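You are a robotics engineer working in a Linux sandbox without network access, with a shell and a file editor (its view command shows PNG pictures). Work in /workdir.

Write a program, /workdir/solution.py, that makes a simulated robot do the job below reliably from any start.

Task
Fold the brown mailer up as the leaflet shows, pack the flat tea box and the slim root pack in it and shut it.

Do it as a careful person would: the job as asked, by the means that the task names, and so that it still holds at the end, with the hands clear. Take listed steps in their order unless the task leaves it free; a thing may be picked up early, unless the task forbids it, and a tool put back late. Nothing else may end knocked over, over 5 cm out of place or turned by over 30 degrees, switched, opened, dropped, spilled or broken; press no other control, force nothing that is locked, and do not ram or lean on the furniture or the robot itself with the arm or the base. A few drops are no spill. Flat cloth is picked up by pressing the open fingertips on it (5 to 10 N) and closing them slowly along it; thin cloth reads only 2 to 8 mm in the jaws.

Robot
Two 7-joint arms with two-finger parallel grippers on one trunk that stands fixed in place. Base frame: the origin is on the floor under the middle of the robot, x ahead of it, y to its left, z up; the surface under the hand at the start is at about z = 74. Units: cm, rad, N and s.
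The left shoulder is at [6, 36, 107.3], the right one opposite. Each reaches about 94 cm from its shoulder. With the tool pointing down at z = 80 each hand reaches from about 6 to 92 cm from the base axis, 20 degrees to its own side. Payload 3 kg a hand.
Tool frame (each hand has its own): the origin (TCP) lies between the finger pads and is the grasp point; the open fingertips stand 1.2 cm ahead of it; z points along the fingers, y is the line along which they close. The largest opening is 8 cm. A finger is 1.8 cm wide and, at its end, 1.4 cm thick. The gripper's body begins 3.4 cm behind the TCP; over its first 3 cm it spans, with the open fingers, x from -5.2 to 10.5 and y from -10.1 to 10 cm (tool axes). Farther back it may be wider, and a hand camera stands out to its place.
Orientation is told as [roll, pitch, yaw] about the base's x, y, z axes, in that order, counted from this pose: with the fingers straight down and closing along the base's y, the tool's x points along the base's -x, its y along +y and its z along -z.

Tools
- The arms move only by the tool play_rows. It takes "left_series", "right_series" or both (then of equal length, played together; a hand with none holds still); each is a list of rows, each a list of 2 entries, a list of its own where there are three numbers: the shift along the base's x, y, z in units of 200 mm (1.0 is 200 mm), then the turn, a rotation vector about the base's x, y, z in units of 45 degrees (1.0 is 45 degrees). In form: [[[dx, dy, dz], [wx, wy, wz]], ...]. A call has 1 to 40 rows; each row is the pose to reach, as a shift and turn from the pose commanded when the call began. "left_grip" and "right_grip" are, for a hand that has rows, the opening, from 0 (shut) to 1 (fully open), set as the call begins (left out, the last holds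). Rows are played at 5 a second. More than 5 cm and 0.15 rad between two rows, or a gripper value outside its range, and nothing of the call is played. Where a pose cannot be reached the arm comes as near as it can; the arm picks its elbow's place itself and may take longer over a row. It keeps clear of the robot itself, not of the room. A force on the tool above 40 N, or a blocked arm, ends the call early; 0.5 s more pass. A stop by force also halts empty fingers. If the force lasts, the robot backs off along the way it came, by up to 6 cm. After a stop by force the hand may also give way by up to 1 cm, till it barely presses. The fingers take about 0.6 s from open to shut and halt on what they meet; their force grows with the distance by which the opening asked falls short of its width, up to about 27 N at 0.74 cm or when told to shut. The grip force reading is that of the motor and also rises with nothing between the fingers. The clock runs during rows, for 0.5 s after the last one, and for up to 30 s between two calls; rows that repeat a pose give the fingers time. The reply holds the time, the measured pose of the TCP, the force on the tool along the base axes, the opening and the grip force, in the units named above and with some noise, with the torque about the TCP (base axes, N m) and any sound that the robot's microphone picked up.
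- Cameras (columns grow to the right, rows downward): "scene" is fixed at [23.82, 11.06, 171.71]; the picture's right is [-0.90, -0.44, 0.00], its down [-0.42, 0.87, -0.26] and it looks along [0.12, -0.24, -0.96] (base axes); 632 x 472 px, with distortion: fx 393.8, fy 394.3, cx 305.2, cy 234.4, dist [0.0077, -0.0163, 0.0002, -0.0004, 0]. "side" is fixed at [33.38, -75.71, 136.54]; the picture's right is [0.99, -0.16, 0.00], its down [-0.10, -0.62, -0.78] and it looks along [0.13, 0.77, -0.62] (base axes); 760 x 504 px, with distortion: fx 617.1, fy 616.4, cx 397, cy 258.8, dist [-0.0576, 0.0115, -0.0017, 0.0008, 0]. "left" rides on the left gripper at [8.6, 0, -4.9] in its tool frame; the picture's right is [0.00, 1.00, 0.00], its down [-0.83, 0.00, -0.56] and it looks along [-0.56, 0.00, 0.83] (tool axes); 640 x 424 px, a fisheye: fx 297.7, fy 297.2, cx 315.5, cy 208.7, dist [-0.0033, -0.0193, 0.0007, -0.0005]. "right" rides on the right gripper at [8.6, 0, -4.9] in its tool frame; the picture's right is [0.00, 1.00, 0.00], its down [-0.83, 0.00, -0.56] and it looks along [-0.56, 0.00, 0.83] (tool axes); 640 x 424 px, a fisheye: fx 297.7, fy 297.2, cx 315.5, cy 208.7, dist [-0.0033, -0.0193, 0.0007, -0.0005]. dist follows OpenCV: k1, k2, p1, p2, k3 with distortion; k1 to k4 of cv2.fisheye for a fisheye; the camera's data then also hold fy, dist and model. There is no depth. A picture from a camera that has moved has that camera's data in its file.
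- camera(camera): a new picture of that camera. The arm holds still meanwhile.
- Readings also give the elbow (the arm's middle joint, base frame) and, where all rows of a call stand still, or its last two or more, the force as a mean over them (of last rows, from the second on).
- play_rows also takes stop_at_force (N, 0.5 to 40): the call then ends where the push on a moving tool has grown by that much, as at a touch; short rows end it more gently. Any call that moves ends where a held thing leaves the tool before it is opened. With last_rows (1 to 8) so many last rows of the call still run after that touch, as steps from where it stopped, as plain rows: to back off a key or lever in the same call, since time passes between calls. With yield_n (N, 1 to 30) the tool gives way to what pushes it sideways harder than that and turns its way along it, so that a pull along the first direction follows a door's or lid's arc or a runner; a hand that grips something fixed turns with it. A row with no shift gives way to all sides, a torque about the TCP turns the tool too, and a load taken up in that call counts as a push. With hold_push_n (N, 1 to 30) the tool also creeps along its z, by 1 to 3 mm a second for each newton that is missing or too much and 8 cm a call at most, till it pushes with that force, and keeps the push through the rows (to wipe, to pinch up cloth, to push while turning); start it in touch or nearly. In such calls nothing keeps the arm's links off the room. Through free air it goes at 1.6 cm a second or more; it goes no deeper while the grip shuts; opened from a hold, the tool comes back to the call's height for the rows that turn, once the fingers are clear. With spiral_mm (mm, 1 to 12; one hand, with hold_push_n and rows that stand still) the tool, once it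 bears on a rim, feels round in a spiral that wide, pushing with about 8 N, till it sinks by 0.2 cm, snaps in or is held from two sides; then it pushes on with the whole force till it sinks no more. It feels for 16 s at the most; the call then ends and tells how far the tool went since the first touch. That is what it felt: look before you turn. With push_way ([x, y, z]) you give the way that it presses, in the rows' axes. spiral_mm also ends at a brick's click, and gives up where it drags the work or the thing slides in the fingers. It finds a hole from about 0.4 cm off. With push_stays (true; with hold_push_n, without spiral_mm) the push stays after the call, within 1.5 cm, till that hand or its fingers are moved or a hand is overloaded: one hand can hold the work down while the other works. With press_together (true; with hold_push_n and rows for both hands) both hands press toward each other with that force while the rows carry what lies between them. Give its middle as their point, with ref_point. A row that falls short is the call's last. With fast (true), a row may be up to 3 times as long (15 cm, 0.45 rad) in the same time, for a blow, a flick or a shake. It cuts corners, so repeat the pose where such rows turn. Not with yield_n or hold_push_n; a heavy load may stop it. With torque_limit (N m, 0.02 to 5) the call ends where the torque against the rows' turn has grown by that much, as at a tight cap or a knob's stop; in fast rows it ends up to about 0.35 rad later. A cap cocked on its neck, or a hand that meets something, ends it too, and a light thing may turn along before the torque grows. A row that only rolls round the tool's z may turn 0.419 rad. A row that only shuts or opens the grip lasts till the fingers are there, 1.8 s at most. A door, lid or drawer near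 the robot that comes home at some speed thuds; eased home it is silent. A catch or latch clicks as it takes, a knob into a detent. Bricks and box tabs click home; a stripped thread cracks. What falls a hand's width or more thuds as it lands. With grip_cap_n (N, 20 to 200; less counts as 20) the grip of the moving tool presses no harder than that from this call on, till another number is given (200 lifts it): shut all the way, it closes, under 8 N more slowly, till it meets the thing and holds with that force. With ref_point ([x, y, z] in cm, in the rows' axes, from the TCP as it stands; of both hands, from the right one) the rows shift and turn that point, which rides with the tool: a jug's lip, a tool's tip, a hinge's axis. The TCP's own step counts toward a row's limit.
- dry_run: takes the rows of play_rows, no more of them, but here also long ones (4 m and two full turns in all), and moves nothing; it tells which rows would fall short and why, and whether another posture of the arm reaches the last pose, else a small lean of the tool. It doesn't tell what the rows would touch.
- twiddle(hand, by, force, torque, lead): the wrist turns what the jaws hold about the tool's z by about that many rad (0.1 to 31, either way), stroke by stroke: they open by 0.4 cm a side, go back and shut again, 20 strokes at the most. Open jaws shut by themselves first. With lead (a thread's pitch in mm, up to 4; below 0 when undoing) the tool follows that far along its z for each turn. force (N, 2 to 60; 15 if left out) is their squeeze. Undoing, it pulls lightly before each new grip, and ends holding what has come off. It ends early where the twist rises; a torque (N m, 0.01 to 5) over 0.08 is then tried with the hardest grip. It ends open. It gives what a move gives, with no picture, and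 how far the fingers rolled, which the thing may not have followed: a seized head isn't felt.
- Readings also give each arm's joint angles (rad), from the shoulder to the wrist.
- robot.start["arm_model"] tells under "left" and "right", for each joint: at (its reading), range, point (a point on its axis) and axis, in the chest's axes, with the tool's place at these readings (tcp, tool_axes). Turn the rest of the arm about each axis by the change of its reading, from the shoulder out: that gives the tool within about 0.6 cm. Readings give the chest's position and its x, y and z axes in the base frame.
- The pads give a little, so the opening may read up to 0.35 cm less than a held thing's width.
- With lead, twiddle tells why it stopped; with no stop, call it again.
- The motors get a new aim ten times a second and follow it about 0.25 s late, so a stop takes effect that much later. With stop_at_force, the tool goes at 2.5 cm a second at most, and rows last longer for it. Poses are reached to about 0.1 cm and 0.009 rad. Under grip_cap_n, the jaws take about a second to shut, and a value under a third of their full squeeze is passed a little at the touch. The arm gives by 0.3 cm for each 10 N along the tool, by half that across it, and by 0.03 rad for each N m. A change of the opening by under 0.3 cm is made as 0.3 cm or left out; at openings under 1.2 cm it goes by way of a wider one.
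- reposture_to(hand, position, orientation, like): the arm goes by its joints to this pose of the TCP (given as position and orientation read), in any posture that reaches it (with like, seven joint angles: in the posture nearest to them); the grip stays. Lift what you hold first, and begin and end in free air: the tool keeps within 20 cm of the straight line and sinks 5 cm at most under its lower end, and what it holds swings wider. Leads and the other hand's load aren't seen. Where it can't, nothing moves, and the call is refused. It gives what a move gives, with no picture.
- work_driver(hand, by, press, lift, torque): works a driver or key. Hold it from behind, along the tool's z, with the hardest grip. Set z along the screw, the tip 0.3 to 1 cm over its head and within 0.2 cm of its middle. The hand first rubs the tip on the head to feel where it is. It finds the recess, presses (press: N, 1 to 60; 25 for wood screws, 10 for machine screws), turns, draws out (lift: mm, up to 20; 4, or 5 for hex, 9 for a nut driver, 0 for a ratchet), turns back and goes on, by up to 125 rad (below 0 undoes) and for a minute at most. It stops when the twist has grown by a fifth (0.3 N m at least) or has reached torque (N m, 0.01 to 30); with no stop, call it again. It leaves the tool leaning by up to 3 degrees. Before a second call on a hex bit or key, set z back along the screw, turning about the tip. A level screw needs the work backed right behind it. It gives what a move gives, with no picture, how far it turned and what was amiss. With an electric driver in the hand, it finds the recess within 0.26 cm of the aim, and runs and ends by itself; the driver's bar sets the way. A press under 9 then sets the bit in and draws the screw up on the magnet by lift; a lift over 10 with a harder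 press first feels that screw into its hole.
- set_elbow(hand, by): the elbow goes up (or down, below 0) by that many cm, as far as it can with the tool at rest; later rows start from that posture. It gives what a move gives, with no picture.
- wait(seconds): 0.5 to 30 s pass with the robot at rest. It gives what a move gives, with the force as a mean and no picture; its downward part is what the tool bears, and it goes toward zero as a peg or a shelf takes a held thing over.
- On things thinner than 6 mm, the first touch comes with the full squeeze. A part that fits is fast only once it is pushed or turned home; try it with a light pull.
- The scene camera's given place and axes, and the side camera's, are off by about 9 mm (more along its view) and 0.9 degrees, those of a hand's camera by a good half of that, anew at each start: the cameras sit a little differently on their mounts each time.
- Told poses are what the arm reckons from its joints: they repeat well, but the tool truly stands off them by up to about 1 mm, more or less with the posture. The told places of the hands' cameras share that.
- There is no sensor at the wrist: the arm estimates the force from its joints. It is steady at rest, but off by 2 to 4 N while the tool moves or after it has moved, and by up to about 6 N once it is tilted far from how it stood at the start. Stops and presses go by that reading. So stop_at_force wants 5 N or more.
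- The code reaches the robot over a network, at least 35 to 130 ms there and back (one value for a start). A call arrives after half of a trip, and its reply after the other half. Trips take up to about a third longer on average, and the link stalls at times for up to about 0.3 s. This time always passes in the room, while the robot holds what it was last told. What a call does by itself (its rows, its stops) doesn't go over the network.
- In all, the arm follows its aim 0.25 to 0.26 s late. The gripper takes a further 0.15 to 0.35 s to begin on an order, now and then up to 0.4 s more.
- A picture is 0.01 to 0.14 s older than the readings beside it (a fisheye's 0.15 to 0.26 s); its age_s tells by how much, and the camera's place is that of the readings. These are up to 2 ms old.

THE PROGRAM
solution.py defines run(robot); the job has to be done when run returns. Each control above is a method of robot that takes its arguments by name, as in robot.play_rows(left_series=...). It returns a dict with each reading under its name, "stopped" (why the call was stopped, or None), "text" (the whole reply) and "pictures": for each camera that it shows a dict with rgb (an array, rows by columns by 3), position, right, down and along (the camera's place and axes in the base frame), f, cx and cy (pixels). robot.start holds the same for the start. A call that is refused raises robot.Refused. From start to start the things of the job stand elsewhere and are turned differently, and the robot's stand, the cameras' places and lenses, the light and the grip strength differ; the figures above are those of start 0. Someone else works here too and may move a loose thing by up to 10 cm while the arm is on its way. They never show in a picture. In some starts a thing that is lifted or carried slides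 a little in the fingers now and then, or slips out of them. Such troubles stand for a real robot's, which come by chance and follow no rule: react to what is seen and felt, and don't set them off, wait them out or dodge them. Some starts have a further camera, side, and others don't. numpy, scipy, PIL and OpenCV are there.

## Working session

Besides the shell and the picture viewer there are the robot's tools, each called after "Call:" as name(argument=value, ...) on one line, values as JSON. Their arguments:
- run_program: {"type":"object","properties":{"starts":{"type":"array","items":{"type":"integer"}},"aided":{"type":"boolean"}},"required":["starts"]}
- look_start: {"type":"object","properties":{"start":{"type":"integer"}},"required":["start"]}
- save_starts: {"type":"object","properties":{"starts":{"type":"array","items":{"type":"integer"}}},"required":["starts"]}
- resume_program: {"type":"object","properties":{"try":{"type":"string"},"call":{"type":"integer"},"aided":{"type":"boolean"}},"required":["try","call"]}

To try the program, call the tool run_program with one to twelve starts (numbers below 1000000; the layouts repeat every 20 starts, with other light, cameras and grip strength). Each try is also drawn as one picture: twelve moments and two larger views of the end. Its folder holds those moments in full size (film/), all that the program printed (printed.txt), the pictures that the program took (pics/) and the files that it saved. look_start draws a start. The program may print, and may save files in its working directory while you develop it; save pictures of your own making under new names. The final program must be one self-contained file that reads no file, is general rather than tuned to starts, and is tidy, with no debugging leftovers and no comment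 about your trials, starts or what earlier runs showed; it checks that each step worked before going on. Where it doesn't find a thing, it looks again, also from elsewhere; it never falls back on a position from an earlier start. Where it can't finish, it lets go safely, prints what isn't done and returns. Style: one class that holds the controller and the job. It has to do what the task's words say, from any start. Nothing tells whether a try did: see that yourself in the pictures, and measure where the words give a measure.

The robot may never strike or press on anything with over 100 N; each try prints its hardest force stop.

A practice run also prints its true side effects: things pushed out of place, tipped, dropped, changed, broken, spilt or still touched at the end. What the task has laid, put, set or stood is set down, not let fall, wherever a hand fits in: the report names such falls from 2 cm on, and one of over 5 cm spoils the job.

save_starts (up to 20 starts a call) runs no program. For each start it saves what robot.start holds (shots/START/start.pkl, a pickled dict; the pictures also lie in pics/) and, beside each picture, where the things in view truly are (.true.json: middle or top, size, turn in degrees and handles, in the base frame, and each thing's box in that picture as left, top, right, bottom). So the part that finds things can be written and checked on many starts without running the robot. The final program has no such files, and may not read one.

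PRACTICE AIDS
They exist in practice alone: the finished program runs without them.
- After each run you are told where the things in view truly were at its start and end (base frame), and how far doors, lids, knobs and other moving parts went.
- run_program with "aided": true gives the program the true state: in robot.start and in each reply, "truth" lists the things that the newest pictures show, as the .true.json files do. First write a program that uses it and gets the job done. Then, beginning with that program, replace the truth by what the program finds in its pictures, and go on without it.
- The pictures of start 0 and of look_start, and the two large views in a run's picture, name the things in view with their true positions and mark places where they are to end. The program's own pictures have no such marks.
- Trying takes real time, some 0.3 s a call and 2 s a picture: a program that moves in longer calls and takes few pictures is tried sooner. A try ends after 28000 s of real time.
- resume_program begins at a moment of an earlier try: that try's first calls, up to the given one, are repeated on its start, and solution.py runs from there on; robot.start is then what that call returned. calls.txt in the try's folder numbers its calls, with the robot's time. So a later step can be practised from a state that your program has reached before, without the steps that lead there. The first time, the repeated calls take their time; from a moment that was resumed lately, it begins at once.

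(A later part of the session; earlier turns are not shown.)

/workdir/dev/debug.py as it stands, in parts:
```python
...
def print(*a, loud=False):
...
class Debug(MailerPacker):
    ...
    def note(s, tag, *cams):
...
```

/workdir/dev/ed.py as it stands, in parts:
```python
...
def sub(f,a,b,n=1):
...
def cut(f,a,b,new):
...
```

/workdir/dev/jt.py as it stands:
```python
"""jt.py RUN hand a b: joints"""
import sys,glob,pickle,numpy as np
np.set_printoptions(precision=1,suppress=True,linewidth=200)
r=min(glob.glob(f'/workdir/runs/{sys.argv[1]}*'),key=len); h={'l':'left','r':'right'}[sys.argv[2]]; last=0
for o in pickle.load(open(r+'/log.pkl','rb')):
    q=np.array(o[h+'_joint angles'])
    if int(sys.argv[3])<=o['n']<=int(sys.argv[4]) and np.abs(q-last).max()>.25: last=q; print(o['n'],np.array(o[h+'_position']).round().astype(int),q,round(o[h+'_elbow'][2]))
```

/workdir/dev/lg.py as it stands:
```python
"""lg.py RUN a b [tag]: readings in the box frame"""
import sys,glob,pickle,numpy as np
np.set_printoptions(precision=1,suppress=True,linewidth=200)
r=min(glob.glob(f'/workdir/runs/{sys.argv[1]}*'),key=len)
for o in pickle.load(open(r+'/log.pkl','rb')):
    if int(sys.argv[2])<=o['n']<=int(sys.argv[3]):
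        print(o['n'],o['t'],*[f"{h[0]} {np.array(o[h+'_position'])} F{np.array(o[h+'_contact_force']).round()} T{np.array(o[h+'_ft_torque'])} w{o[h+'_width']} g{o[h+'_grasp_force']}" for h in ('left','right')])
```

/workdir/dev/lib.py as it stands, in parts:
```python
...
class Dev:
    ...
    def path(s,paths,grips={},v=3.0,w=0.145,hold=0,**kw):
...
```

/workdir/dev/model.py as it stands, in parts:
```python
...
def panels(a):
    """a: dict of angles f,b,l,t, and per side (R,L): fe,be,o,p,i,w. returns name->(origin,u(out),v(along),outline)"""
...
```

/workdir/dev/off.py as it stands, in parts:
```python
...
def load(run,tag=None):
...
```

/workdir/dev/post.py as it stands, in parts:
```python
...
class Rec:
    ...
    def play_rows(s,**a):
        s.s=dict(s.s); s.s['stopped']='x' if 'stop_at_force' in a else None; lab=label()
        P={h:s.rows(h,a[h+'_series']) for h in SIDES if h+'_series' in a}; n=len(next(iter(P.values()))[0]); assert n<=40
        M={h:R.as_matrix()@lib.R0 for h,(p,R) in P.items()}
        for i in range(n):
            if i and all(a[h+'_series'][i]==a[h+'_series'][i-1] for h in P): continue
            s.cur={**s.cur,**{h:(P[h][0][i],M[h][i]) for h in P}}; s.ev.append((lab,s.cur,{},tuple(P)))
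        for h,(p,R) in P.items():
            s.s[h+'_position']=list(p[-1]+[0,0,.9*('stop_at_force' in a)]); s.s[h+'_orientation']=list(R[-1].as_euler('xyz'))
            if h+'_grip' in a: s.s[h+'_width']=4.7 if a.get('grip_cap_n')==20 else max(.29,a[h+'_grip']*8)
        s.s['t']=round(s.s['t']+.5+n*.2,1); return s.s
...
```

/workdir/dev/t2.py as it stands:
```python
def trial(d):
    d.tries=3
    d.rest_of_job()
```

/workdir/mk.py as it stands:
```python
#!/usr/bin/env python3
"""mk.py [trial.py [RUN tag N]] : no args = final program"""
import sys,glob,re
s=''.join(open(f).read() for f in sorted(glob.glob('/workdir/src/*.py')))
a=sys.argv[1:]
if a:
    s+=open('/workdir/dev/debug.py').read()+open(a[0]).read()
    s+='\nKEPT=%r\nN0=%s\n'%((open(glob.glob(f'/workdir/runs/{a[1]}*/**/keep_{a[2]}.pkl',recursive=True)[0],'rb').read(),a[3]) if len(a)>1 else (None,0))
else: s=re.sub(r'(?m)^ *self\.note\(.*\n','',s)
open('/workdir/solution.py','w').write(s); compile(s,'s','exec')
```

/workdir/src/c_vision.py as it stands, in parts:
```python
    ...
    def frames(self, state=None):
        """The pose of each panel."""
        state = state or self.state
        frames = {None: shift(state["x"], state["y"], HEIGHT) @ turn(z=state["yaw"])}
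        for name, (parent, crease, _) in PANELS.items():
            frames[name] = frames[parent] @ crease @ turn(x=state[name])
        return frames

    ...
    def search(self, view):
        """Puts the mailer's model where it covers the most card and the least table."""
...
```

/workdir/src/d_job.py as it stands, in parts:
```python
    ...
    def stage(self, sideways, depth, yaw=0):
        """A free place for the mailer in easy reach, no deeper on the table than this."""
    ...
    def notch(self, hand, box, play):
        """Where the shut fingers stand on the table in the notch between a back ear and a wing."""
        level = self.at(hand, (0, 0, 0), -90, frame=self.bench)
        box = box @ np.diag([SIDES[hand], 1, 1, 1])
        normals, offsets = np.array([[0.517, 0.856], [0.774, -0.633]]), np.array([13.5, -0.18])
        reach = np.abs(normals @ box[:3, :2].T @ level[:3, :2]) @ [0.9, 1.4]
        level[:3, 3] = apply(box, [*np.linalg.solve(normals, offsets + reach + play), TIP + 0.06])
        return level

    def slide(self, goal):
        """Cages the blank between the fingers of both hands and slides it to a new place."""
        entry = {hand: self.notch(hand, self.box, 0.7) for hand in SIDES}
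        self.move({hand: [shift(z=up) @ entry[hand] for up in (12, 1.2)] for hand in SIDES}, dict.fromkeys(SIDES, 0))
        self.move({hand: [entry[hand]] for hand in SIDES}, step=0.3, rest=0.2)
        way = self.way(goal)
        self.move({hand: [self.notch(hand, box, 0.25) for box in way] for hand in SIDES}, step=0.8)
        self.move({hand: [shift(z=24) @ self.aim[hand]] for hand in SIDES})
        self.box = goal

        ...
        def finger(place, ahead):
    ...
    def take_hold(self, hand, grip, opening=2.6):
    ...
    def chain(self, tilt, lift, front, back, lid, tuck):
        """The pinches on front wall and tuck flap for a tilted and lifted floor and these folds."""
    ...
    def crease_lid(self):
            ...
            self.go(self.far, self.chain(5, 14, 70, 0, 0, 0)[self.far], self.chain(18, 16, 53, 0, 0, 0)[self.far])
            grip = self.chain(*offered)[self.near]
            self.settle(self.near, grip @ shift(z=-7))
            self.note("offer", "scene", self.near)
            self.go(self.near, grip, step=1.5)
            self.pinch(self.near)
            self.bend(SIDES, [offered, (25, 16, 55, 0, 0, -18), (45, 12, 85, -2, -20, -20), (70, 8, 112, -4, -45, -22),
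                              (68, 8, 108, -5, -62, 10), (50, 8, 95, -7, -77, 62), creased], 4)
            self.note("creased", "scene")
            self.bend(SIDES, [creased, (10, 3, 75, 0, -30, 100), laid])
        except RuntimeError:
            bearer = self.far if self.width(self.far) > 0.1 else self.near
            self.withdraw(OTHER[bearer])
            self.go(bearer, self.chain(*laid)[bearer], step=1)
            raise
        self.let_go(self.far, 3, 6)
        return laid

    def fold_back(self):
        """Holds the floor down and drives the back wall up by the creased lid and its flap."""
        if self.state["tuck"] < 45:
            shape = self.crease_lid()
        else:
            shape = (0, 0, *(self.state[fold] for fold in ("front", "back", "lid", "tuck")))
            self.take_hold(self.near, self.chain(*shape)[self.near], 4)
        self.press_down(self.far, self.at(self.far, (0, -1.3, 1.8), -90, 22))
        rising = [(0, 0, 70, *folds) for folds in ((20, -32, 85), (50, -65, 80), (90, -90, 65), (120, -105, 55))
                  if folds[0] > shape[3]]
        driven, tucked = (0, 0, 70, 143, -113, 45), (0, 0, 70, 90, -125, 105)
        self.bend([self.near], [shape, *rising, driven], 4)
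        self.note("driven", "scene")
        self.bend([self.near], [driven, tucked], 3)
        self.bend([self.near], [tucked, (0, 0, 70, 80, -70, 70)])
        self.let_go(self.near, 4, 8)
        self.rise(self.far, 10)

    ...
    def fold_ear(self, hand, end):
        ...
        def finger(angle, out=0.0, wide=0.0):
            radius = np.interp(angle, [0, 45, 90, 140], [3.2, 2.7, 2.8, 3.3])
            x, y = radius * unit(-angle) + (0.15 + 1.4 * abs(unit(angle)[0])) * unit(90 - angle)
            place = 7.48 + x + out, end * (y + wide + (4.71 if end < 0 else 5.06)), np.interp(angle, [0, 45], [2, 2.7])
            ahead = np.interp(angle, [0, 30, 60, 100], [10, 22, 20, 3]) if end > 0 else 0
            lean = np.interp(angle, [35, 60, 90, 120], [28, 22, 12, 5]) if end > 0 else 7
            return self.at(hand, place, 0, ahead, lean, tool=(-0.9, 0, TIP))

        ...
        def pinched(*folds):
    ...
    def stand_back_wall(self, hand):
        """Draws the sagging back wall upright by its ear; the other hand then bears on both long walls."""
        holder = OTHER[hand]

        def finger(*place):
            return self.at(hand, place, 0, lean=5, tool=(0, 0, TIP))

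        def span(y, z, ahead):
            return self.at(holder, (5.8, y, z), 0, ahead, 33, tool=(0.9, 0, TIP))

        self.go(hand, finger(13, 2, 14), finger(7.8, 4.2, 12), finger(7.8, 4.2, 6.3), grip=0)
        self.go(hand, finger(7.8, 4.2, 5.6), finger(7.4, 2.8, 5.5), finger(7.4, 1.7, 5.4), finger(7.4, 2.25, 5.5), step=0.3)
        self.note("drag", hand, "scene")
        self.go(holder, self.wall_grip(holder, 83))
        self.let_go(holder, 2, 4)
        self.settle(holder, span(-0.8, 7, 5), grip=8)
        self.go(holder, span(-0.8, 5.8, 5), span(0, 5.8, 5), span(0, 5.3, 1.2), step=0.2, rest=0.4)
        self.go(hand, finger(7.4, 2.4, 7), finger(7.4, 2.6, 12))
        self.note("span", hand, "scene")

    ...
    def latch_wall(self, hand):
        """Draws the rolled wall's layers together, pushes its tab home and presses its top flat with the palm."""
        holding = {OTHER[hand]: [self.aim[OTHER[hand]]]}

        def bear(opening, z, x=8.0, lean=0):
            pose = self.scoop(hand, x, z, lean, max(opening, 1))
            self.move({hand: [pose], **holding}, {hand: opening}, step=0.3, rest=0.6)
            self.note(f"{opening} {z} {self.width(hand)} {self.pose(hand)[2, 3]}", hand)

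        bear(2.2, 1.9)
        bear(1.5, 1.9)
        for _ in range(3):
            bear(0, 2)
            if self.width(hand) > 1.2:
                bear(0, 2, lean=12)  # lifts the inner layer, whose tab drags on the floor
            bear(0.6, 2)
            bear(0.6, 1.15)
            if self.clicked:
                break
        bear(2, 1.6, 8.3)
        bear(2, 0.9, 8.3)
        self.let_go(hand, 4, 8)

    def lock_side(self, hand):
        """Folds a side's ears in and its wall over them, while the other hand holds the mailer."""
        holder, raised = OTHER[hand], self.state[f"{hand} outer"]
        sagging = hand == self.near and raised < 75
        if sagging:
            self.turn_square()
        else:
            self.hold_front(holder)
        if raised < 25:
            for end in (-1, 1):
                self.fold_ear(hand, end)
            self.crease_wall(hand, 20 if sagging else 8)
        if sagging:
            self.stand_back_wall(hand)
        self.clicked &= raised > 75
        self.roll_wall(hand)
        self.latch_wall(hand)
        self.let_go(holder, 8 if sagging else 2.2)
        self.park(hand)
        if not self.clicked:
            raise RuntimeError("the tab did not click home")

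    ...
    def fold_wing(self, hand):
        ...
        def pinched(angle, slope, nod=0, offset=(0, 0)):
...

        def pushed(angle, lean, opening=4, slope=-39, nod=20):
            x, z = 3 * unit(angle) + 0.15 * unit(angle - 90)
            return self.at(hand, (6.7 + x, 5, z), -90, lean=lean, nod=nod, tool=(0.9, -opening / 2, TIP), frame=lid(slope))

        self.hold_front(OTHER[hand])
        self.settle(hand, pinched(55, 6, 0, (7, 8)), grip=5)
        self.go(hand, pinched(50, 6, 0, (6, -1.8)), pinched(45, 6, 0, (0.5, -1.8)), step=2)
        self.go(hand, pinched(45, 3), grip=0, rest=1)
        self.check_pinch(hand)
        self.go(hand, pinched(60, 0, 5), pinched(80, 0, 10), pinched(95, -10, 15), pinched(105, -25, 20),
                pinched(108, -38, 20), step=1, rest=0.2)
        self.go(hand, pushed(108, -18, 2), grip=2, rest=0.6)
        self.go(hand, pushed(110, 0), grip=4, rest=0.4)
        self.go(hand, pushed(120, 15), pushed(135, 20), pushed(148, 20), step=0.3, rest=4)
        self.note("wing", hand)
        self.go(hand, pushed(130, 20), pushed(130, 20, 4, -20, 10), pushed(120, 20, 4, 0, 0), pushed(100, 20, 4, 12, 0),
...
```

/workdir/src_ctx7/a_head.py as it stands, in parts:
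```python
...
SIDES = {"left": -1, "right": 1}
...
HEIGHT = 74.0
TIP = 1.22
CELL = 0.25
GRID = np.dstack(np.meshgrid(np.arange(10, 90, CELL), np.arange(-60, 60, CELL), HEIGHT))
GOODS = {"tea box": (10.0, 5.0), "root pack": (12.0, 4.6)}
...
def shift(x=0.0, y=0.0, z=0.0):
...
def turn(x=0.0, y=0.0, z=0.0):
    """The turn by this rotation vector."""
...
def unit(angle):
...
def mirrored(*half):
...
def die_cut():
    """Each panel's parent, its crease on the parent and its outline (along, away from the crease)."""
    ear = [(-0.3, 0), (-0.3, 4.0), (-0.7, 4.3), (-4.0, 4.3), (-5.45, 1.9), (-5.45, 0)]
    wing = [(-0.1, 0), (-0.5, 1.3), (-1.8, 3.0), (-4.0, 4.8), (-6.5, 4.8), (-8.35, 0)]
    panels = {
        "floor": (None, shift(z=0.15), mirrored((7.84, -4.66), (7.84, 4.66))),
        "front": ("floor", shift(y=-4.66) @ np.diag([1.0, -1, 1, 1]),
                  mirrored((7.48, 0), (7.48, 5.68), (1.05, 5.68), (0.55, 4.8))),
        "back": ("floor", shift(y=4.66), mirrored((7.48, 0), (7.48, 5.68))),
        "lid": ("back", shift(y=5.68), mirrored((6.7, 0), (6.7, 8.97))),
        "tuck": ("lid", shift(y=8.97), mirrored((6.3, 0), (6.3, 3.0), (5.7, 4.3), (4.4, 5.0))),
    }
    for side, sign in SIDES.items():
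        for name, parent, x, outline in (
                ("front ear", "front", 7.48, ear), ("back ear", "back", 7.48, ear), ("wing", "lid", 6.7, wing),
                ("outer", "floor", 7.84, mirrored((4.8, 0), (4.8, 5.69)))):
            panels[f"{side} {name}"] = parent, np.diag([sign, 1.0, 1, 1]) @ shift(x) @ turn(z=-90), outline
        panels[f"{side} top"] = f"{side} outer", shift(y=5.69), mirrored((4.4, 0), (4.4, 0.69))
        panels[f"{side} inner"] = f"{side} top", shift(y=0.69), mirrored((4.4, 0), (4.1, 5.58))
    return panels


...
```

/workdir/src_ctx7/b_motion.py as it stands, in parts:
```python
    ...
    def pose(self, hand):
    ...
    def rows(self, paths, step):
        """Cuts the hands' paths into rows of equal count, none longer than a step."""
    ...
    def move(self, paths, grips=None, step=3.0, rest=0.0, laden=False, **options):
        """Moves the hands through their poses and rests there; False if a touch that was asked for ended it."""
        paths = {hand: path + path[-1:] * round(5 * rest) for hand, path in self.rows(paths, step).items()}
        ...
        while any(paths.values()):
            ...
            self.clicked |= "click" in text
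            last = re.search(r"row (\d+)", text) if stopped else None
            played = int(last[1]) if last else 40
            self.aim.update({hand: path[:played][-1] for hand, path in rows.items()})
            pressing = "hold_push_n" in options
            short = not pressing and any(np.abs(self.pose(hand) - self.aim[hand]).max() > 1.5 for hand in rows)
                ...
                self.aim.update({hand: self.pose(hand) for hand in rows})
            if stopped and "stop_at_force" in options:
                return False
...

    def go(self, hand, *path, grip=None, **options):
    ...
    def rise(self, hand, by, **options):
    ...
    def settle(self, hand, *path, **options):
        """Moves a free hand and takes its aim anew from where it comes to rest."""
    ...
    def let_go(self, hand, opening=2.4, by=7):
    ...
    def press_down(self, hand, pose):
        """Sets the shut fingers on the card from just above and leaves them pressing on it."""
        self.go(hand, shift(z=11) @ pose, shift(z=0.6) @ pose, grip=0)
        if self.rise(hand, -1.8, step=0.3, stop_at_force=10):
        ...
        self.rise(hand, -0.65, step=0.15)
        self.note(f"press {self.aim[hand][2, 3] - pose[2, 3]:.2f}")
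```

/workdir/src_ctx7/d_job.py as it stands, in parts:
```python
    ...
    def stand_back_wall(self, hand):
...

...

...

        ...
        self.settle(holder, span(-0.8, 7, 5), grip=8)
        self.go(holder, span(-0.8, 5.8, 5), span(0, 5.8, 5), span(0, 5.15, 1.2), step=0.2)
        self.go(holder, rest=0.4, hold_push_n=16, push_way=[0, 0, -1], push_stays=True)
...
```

```bash
cd /workdir && cp -r src src_ctx8
python3 - <<'E'
exec(open('/workdir/dev/ed.py').read())
# floor hinged at its front crease
sub(A,'''        "floor": (None, shift(z=0.15), mirrored((7.84, -4.66), (7.84, 4.66))),
        "front": ("floor", shift(y=-4.66) @ np.diag([1.0, -1, 1, 1]),
                  mirrored((7.48, 0), (7.48, 5.68), (1.05, 5.68), (0.55, 4.8))),
        "back": ("floor", shift(y=4.66), mirrored''','''        "floor": (None, shift(0, -4.66, 0.15), mirrored((7.84, 0), (7.84, 9.32))),
        "front": ("floor", np.diag([1.0, -1, 1, 1]), mirrored((7.48, 0), (7.48, 5.68), (1.05, 5.68), (0.55, 4.8))),
        "back": ("floor", shift(y=9.32), mirrored''')
cut(A,'        for name, parent, x, outline in (','        panels[f"{side} top"]','''        for name, parent, root, outline in (
                ("front ear", "front", shift(7.48), ear),
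                ("back ear", "back", shift(7.48), ear),
                ("wing", "lid", shift(6.7), wing),
                ("outer", "floor", shift(7.84, 4.66), mirrored((4.8, 0), (4.8, 5.69)))):
            panels[f"{side} {name}"] = parent, np.diag([sign, 1.0, 1, 1]) @ root @ turn(z=-90), outline
''')
sub(C,'''        """The pose of each panel."""
        state = state or self.state
''','''        """The pose of each panel; a lid that is bent down props the floor up."""
        state = state or self.state
        y, z = unit(np.cumsum([0, state["back"], state["lid"]])) @ [9.32, 5.68, 8.97]
        state = state | {"floor": np.degrees(np.arctan2(-z, y)) if z < 0 else 0.0}
''')
cut(B,'            pressing = "hold_push_n"','            if stopped and "stop_at_force"','''            short = any(np.abs(self.pose(hand) - self.aim[hand]).max() > 1.5 for hand in rows)
            self.aim.update({hand: self.pose(hand) for hand in rows
                             if stopped or short or f"{hand} hand out of reach" in text})
''')
cut(B,'        self.go(hand, shift(z=11) @ pose, shift(z=0.6)','        self.note(f"press','''        self.settle(hand, shift(z=11) @ pose, shift(z=3) @ pose, grip=AJAR)
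        self.go(hand, shift(z=0.6) @ pose)
        if self.rise(hand, -2.4, step=0.2, stop_at_force=10):
            raise RuntimeError("there is nothing to hold down")
        self.rise(hand, -0.65, step=0.15)
''')
sub(A,'TIP = 1.22\n','TIP = 1.22\nAJAR = 0.15\n')
sub(D,'TIP + 0.06]','TIP + 0.09]')
sub(D,'for hand in SIDES}, dict.fromkeys(SIDES, 0))','for hand in SIDES}, dict.fromkeys(SIDES, AJAR))')
sub(D,'@ [0.9, 1.4]','@ [0.9, 1.4 + AJAR / 2]')
sub(D,'''            ahead = np.interp(angle, [0, 30, 60, 100], [10, 22, 20, 3]) if end > 0 else 0
''','''            ahead = np.interp(angle, [0, 30, 60, 100], [10, 22, 20, 3] if end > 0 else [-10, -4, 0, 0])
''')
sub(D,'self.go(hand, pinched(45, 3), grip=0, rest=1)','self.go(hand, pinched(45, 3), grip=0, rest=1.2, grip_cap_n=200)')
sub(D,'finger(7.4, 2.25, 5.5)','finger(7.4, 2.15, 5.5)')
sub(D,'span(0, 5.3, 1.2)','span(0, 5.15, 1.2)')
cut(D,'            bear(0.6, 2)','        self.let_go(hand, 4, 8)\n\n    def lock_side','''            bear(0.8, 2)
            bear(0.8, 0.75)
            bear(2, 1.6, 8.3)
            bear(2, 0.6, 8.3)
            if self.clicked:
                break
''')
sub(D,'        self.clicked &= raised > 75\n','        self.clicked = raised > 75\n')
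# fold_back retry
sub(D,'''            self.note("creased", "scene")
''','''            self.note("creased", "scene")
            self.state.update(lid=-28, tuck=65)
''')
cut(D,'            shape = (0, 0, *(self.state[fold]','        self.press_down(self.far','''            tilt = np.degrees(np.arcsin(self.frames()["floor"][2, 1]))
            back, lid = self.state["back"], self.state["lid"]
            shape = tilt, 0, 70, back, lid, 82 - tilt - back - lid
            self.take_hold(self.near, self.chain(*shape)[self.near], 8)
''')
E
grep -n "stage(" src/*.py; grep -h "out of reach" runs/07*/notes.txt | cut -c1-200 | head; python3 - <<'E'
import pickle
for r,n in (('078_start9',73),('078_start4',101)):
    for o in pickle.load(open(f'/workdir/runs/{r}/log.pkl','rb')):
        if o['n']==n: print(o['stopped'], {k:v for k,v in o.items() if not k.startswith(('left_','right_','chest'))})
E
python3 dev/lg.py 078_start9 73 77
```

```text
src/d_job.py:24:    def stage(self, sideways, depth, yaw=0):
src/d_job.py:64:            self.slide(self.stage(place[0, 3], 8.5))
src/d_job.py:134:        across = self.stage(-8 * sign, 16, -83 * sign)
src/d_job.py:182:        way = self.way(self.stage(0, 17))
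  >> 244 457.8 ['left hand out of reach, approached as far as the arm can: row 10 (row 10: the arm would meet the other arm; short by 2.2 cm and 0.017 rad)']
  >> 247 461.3 ['left hand out of reach, approached as far as the arm can: row 6 (row 6: the arm would meet the other arm; short by 1.0 cm and 0.0 rad)']
  >> 250 464.2 ['right hand out of reach, approached as far as the arm can: row 1 (row 1: the arm would meet the other arm; short by 0.9 cm and 0.0 rad)']
  >> 252 465.1 ['right hand out of reach, approached as far as the arm can: row 1 (row 1: the arm would meet the other arm; short by 2.5 cm and 0.0 rad)']
  >> 237 466.4 ['left hand out of reach, approached as far as the arm can: row 8 (row 8: the arm would meet the other arm; short by 0.9 cm and 0.0 rad)']
  >> 240 469.4 ['left hand out of reach, approached as far as the arm can: row 4 (row 4: the arm would meet the other arm; short by 0.4 cm and 0.0 rad)']
  >> 243 472.0 ['right hand out of reach, approached as far as the arm can: row 1 (row 1: the arm would meet the other arm; short by 0.9 cm and 0.0 rad)']
  >> 245 472.9 ['left hand out of reach, approached as far as the arm can: row 1 (row 1: the arm would meet the other arm; short by 0.9 cm and 0.0 rad)', 'right hand out of reach, approached as far as
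  >> 101 212.4 ["right hand out of reach, approached as far as the arm can: row 9 (row 9: the arm would meet the robot's body; short by 0.6 cm and 0.0 rad)"]
  >> 118 240.6 ["right hand out of reach, approached as far as the arm can: row 9 (row 9: the arm would meet the robot's body; short by 0.5 cm and 0.0 rad)"]
None {'n': 73, 'stopped': None, 't': 153.2, 'right hand out of reach, approached as far as the arm can': 'row 14 (row 14: joint 1 at its end (1 is at the shoulder); short by 1.0 cm and 0.087 rad)', "left joints allow a turn about the tool's z of": [4.887, -2.443], "right joints allow a turn about the tool's z of": [5.585, -1.047]}
None {'n': 101, 'stopped': None, 't': 212.4, 'right hand out of reach, approached as far as the arm can': "row 9 (row 9: the arm would meet the robot's body; short by 0.6 cm and 0.0 rad)", "right joints allow a turn about the tool's z of": [2.443, 0.0], 'stops so far': '1, the hardest at 40 N'}
73 153.2 l [41.1  9.5 77.4] F[ 0. -2.  3.] T[-0.   0.1  0.1] w0.27 g36.8 r [ 39.3 -15.6  78.1] F[-0.  2. -0.] T[-0.1 -0.  -0. ] w0.27 g36.7
74 155.2 l [41.1  9.6 77.3] F[-1. -0.  1.] T[-0.1 -0.   0.3] w0.27 g37.1 r [ 39.3 -15.6  78.1] F[-2. -0. -0.] T[-0.1 -0.1 -0. ] w2.96 g0.1
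75 156.2 l [41.1  9.5 77.3] F[-0. -1.  0.] T[-0.1 -0.1  0.2] w0.27 g37.0 r [ 39.  -16.9  83.9] F[-2.  0. -1.] T[-0.2 -0.1  0. ] w2.96 g0.0
76 160.4 l [41.1  9.6 77.3] F[ 0. -2.  0.] T[ 0.1 -0.   0.2] w0.27 g36.6 r [ 37.8 -11.2  77.3] F[-1. -1.  0.] T[-0.2 -0.1  0. ] w0.0 g29.3
77 162.2 l [41.1  9.7 77.3] F[ 1.  2. -1.] T[ 0.2 -0.1  0.2] w0.27 g37.3 r [ 37.8 -11.2  75.8] F[-2. -1.  8.] T[-0.1 -0.   0.2] w0.0 g29.1
```

```bash
cd /workdir && python3 - <<'E'
exec(open('/workdir/dev/ed.py').read())
cut(B,'            last = re.search(r"row','            if stopped and "stop_at_force"','''            last = re.search(r"row (\\d+)", text) if stopped or "out of reach" in text else None
            played = int(last[1]) if last else 40
            self.aim.update({hand: path[:played][-1] for hand, path in rows.items()})
            short = any(np.abs(self.pose(hand) - self.aim[hand]).max() > 1.5 for hand in rows)
            if stopped or short or last:
                self.aim.update({hand: self.pose(hand) for hand in rows})
''')
sub(D,'''        across = self.stage(-8 * sign, 16, -83 * sign)
''','''        across = self.stage(-8 * sign, 16, -86 * sign - np.degrees(np.arcsin(self.bench[0, 0])))
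''')
E
./mk.py dev/t2.py && python3 dev/post.py 2>&1 | grep -v hull; python3 dev/room.py 078_start4:2 071_start6:2 >/dev/null 2>&1; python3 - <<'E'
import json,glob
for n in range(20):
    T={}
    for f in glob.glob(f'/workdir/shots/{n}/pics/*.true.json'):
        d=json.load(open(f)); d=d if isinstance(d,list) else d.get('things',d)
        for t in d: T[t['name']]=t
    print(n,*[f"{k[-8:]}({T[k]['centre'][0]:.0f},{T[k]['centre'][1]:.0f})" for k in ('brown mailer','flat tea box','slim root pack') if k in T])
E
```

```text
time 815.7 calls 296
fold_front:601 hands x20 3:0.16/0 13:0.16/0 9:0.16/0
fold_front:603 hands x20 7:0.30/0 3:0.30/0 13:0.30/0
crease_lid:654 l lim x10 3:-0.00/2 15:-0.00/2 13:-0.00/2
crease_lid:654 r lim x12 0:-0.00/2 1:-0.00/2 2:-0.00/2
pick_up:884 l lim x1 6:0.08/4
pick_up:891 l lim x1 6:0.08/4
carry_in:908 l lim x1 6:0.08/4
hold_rim:983 l lim x1 16:0.10/2
crease_lid:650 l lim x1 9:0.10/4
crease_lid:652 l lim x1 9:0.09/4
0 n mailer(38,-8)  tea box(43,-33) oot pack(41,22)
1 n mailer(54,-4)  tea box(43,-29) oot pack(42,28)
2 n mailer(48,-16)  tea box(44,-40) oot pack(49,16)
3 n mailer(50,7)  tea box(48,-12) oot pack(40,37)
4 n mailer(44,-9)  tea box(40,-34) oot pack(45,17)
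5 n mailer(53,-10)  tea box(56,-37) oot pack(55,19)
6 n mailer(40,6)  tea box(42,-23) oot pack(31,31)
7 n mailer(38,4)  tea box(39,-25) oot pack(42,33)
8 n mailer(48,3)  tea box(47,-27) oot pack(40,25)
9 n mailer(38,3)  tea box(33,-26) oot pack(34,26)
10 n mailer(49,8)  tea box(42,-17) oot pack(53,40)
11 n mailer(47,-12)  tea box(45,-36) oot pack(45,15)
12 n mailer(46,-14)  tea box(43,-37) oot pack(58,12)
13 n mailer(45,14)  tea box(36,-13) oot pack(40,44)
14 n mailer(44,-5)  tea box(35,-33) oot pack(41,25)
15 n mailer(36,11)  tea box(34,-21) oot pack(36,38)
16 n mailer(38,-3)  tea box(39,-31) oot pack(39,28)
17 n mailer(39,-2)  tea box(35,-24) oot pack(45,30)
18 n mailer(42,3)  tea box(43,-26) oot pack(32,27)
19 n mailer(56,-10)  tea box(56,-32) oot pack(53,24)
```

```bash
cd /workdir && sed -i 's/-86 \* sign - np/-84 * sign - np/' src/d_job.py && sed -i "s/\.9\*('stop_at_force' in a)/(1.5 if n==12 else .9)*('stop_at_force' in a)/" dev/post.py && ./mk.py dev/t2.py && python3 dev/post.py 2>&1 | grep -v hull; python3 - <<'E'
import pickle,numpy as np
N,E,Q,_=pickle.load(open('/tmp/post.pkl','rb'))
for l,n in enumerate(N):
    I=[i for i,e in enumerate(E[l]) if e[0].startswith(('crease_lid','fold_back'))]
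    print(n,*[f"{Q[h][I,l,0,3].max():.2f}" for h in Q],end=' | ')
E
```

```text
time 814.9 calls 296
crease_lid:654 l lim x9 3:-0.00/2 7:-0.00/2 6:-0.00/2
crease_lid:654 r lim x12 0:-0.00/2 1:-0.00/2 2:-0.00/2
pick_up:884 l lim x1 6:0.08/4
pick_up:891 l lim x1 6:0.08/4
carry_in:908 l lim x1 6:0.08/4
hold_rim:983 l lim x1 16:0.10/2
0 2.78 2.83 | 1 2.66 2.67 | 2 2.63 2.66 | 3 2.67 2.66 | 4 2.74 2.77 | 5 2.61 2.64 | 6 2.89 2.84 | 7 2.88 2.84 | 8 2.74 2.72 | 9 2.90 2.89 | 10 2.65 2.64 | 11 2.66 2.66 | 12 2.62 2.68 | 13 2.78 2.69 | 14 2.83 2.88 | 15 2.85 2.78 | 16 2.76 2.73 | 17 2.81 2.79 | 18 2.83 2.89 | 19 2.61 2.59 | 
```

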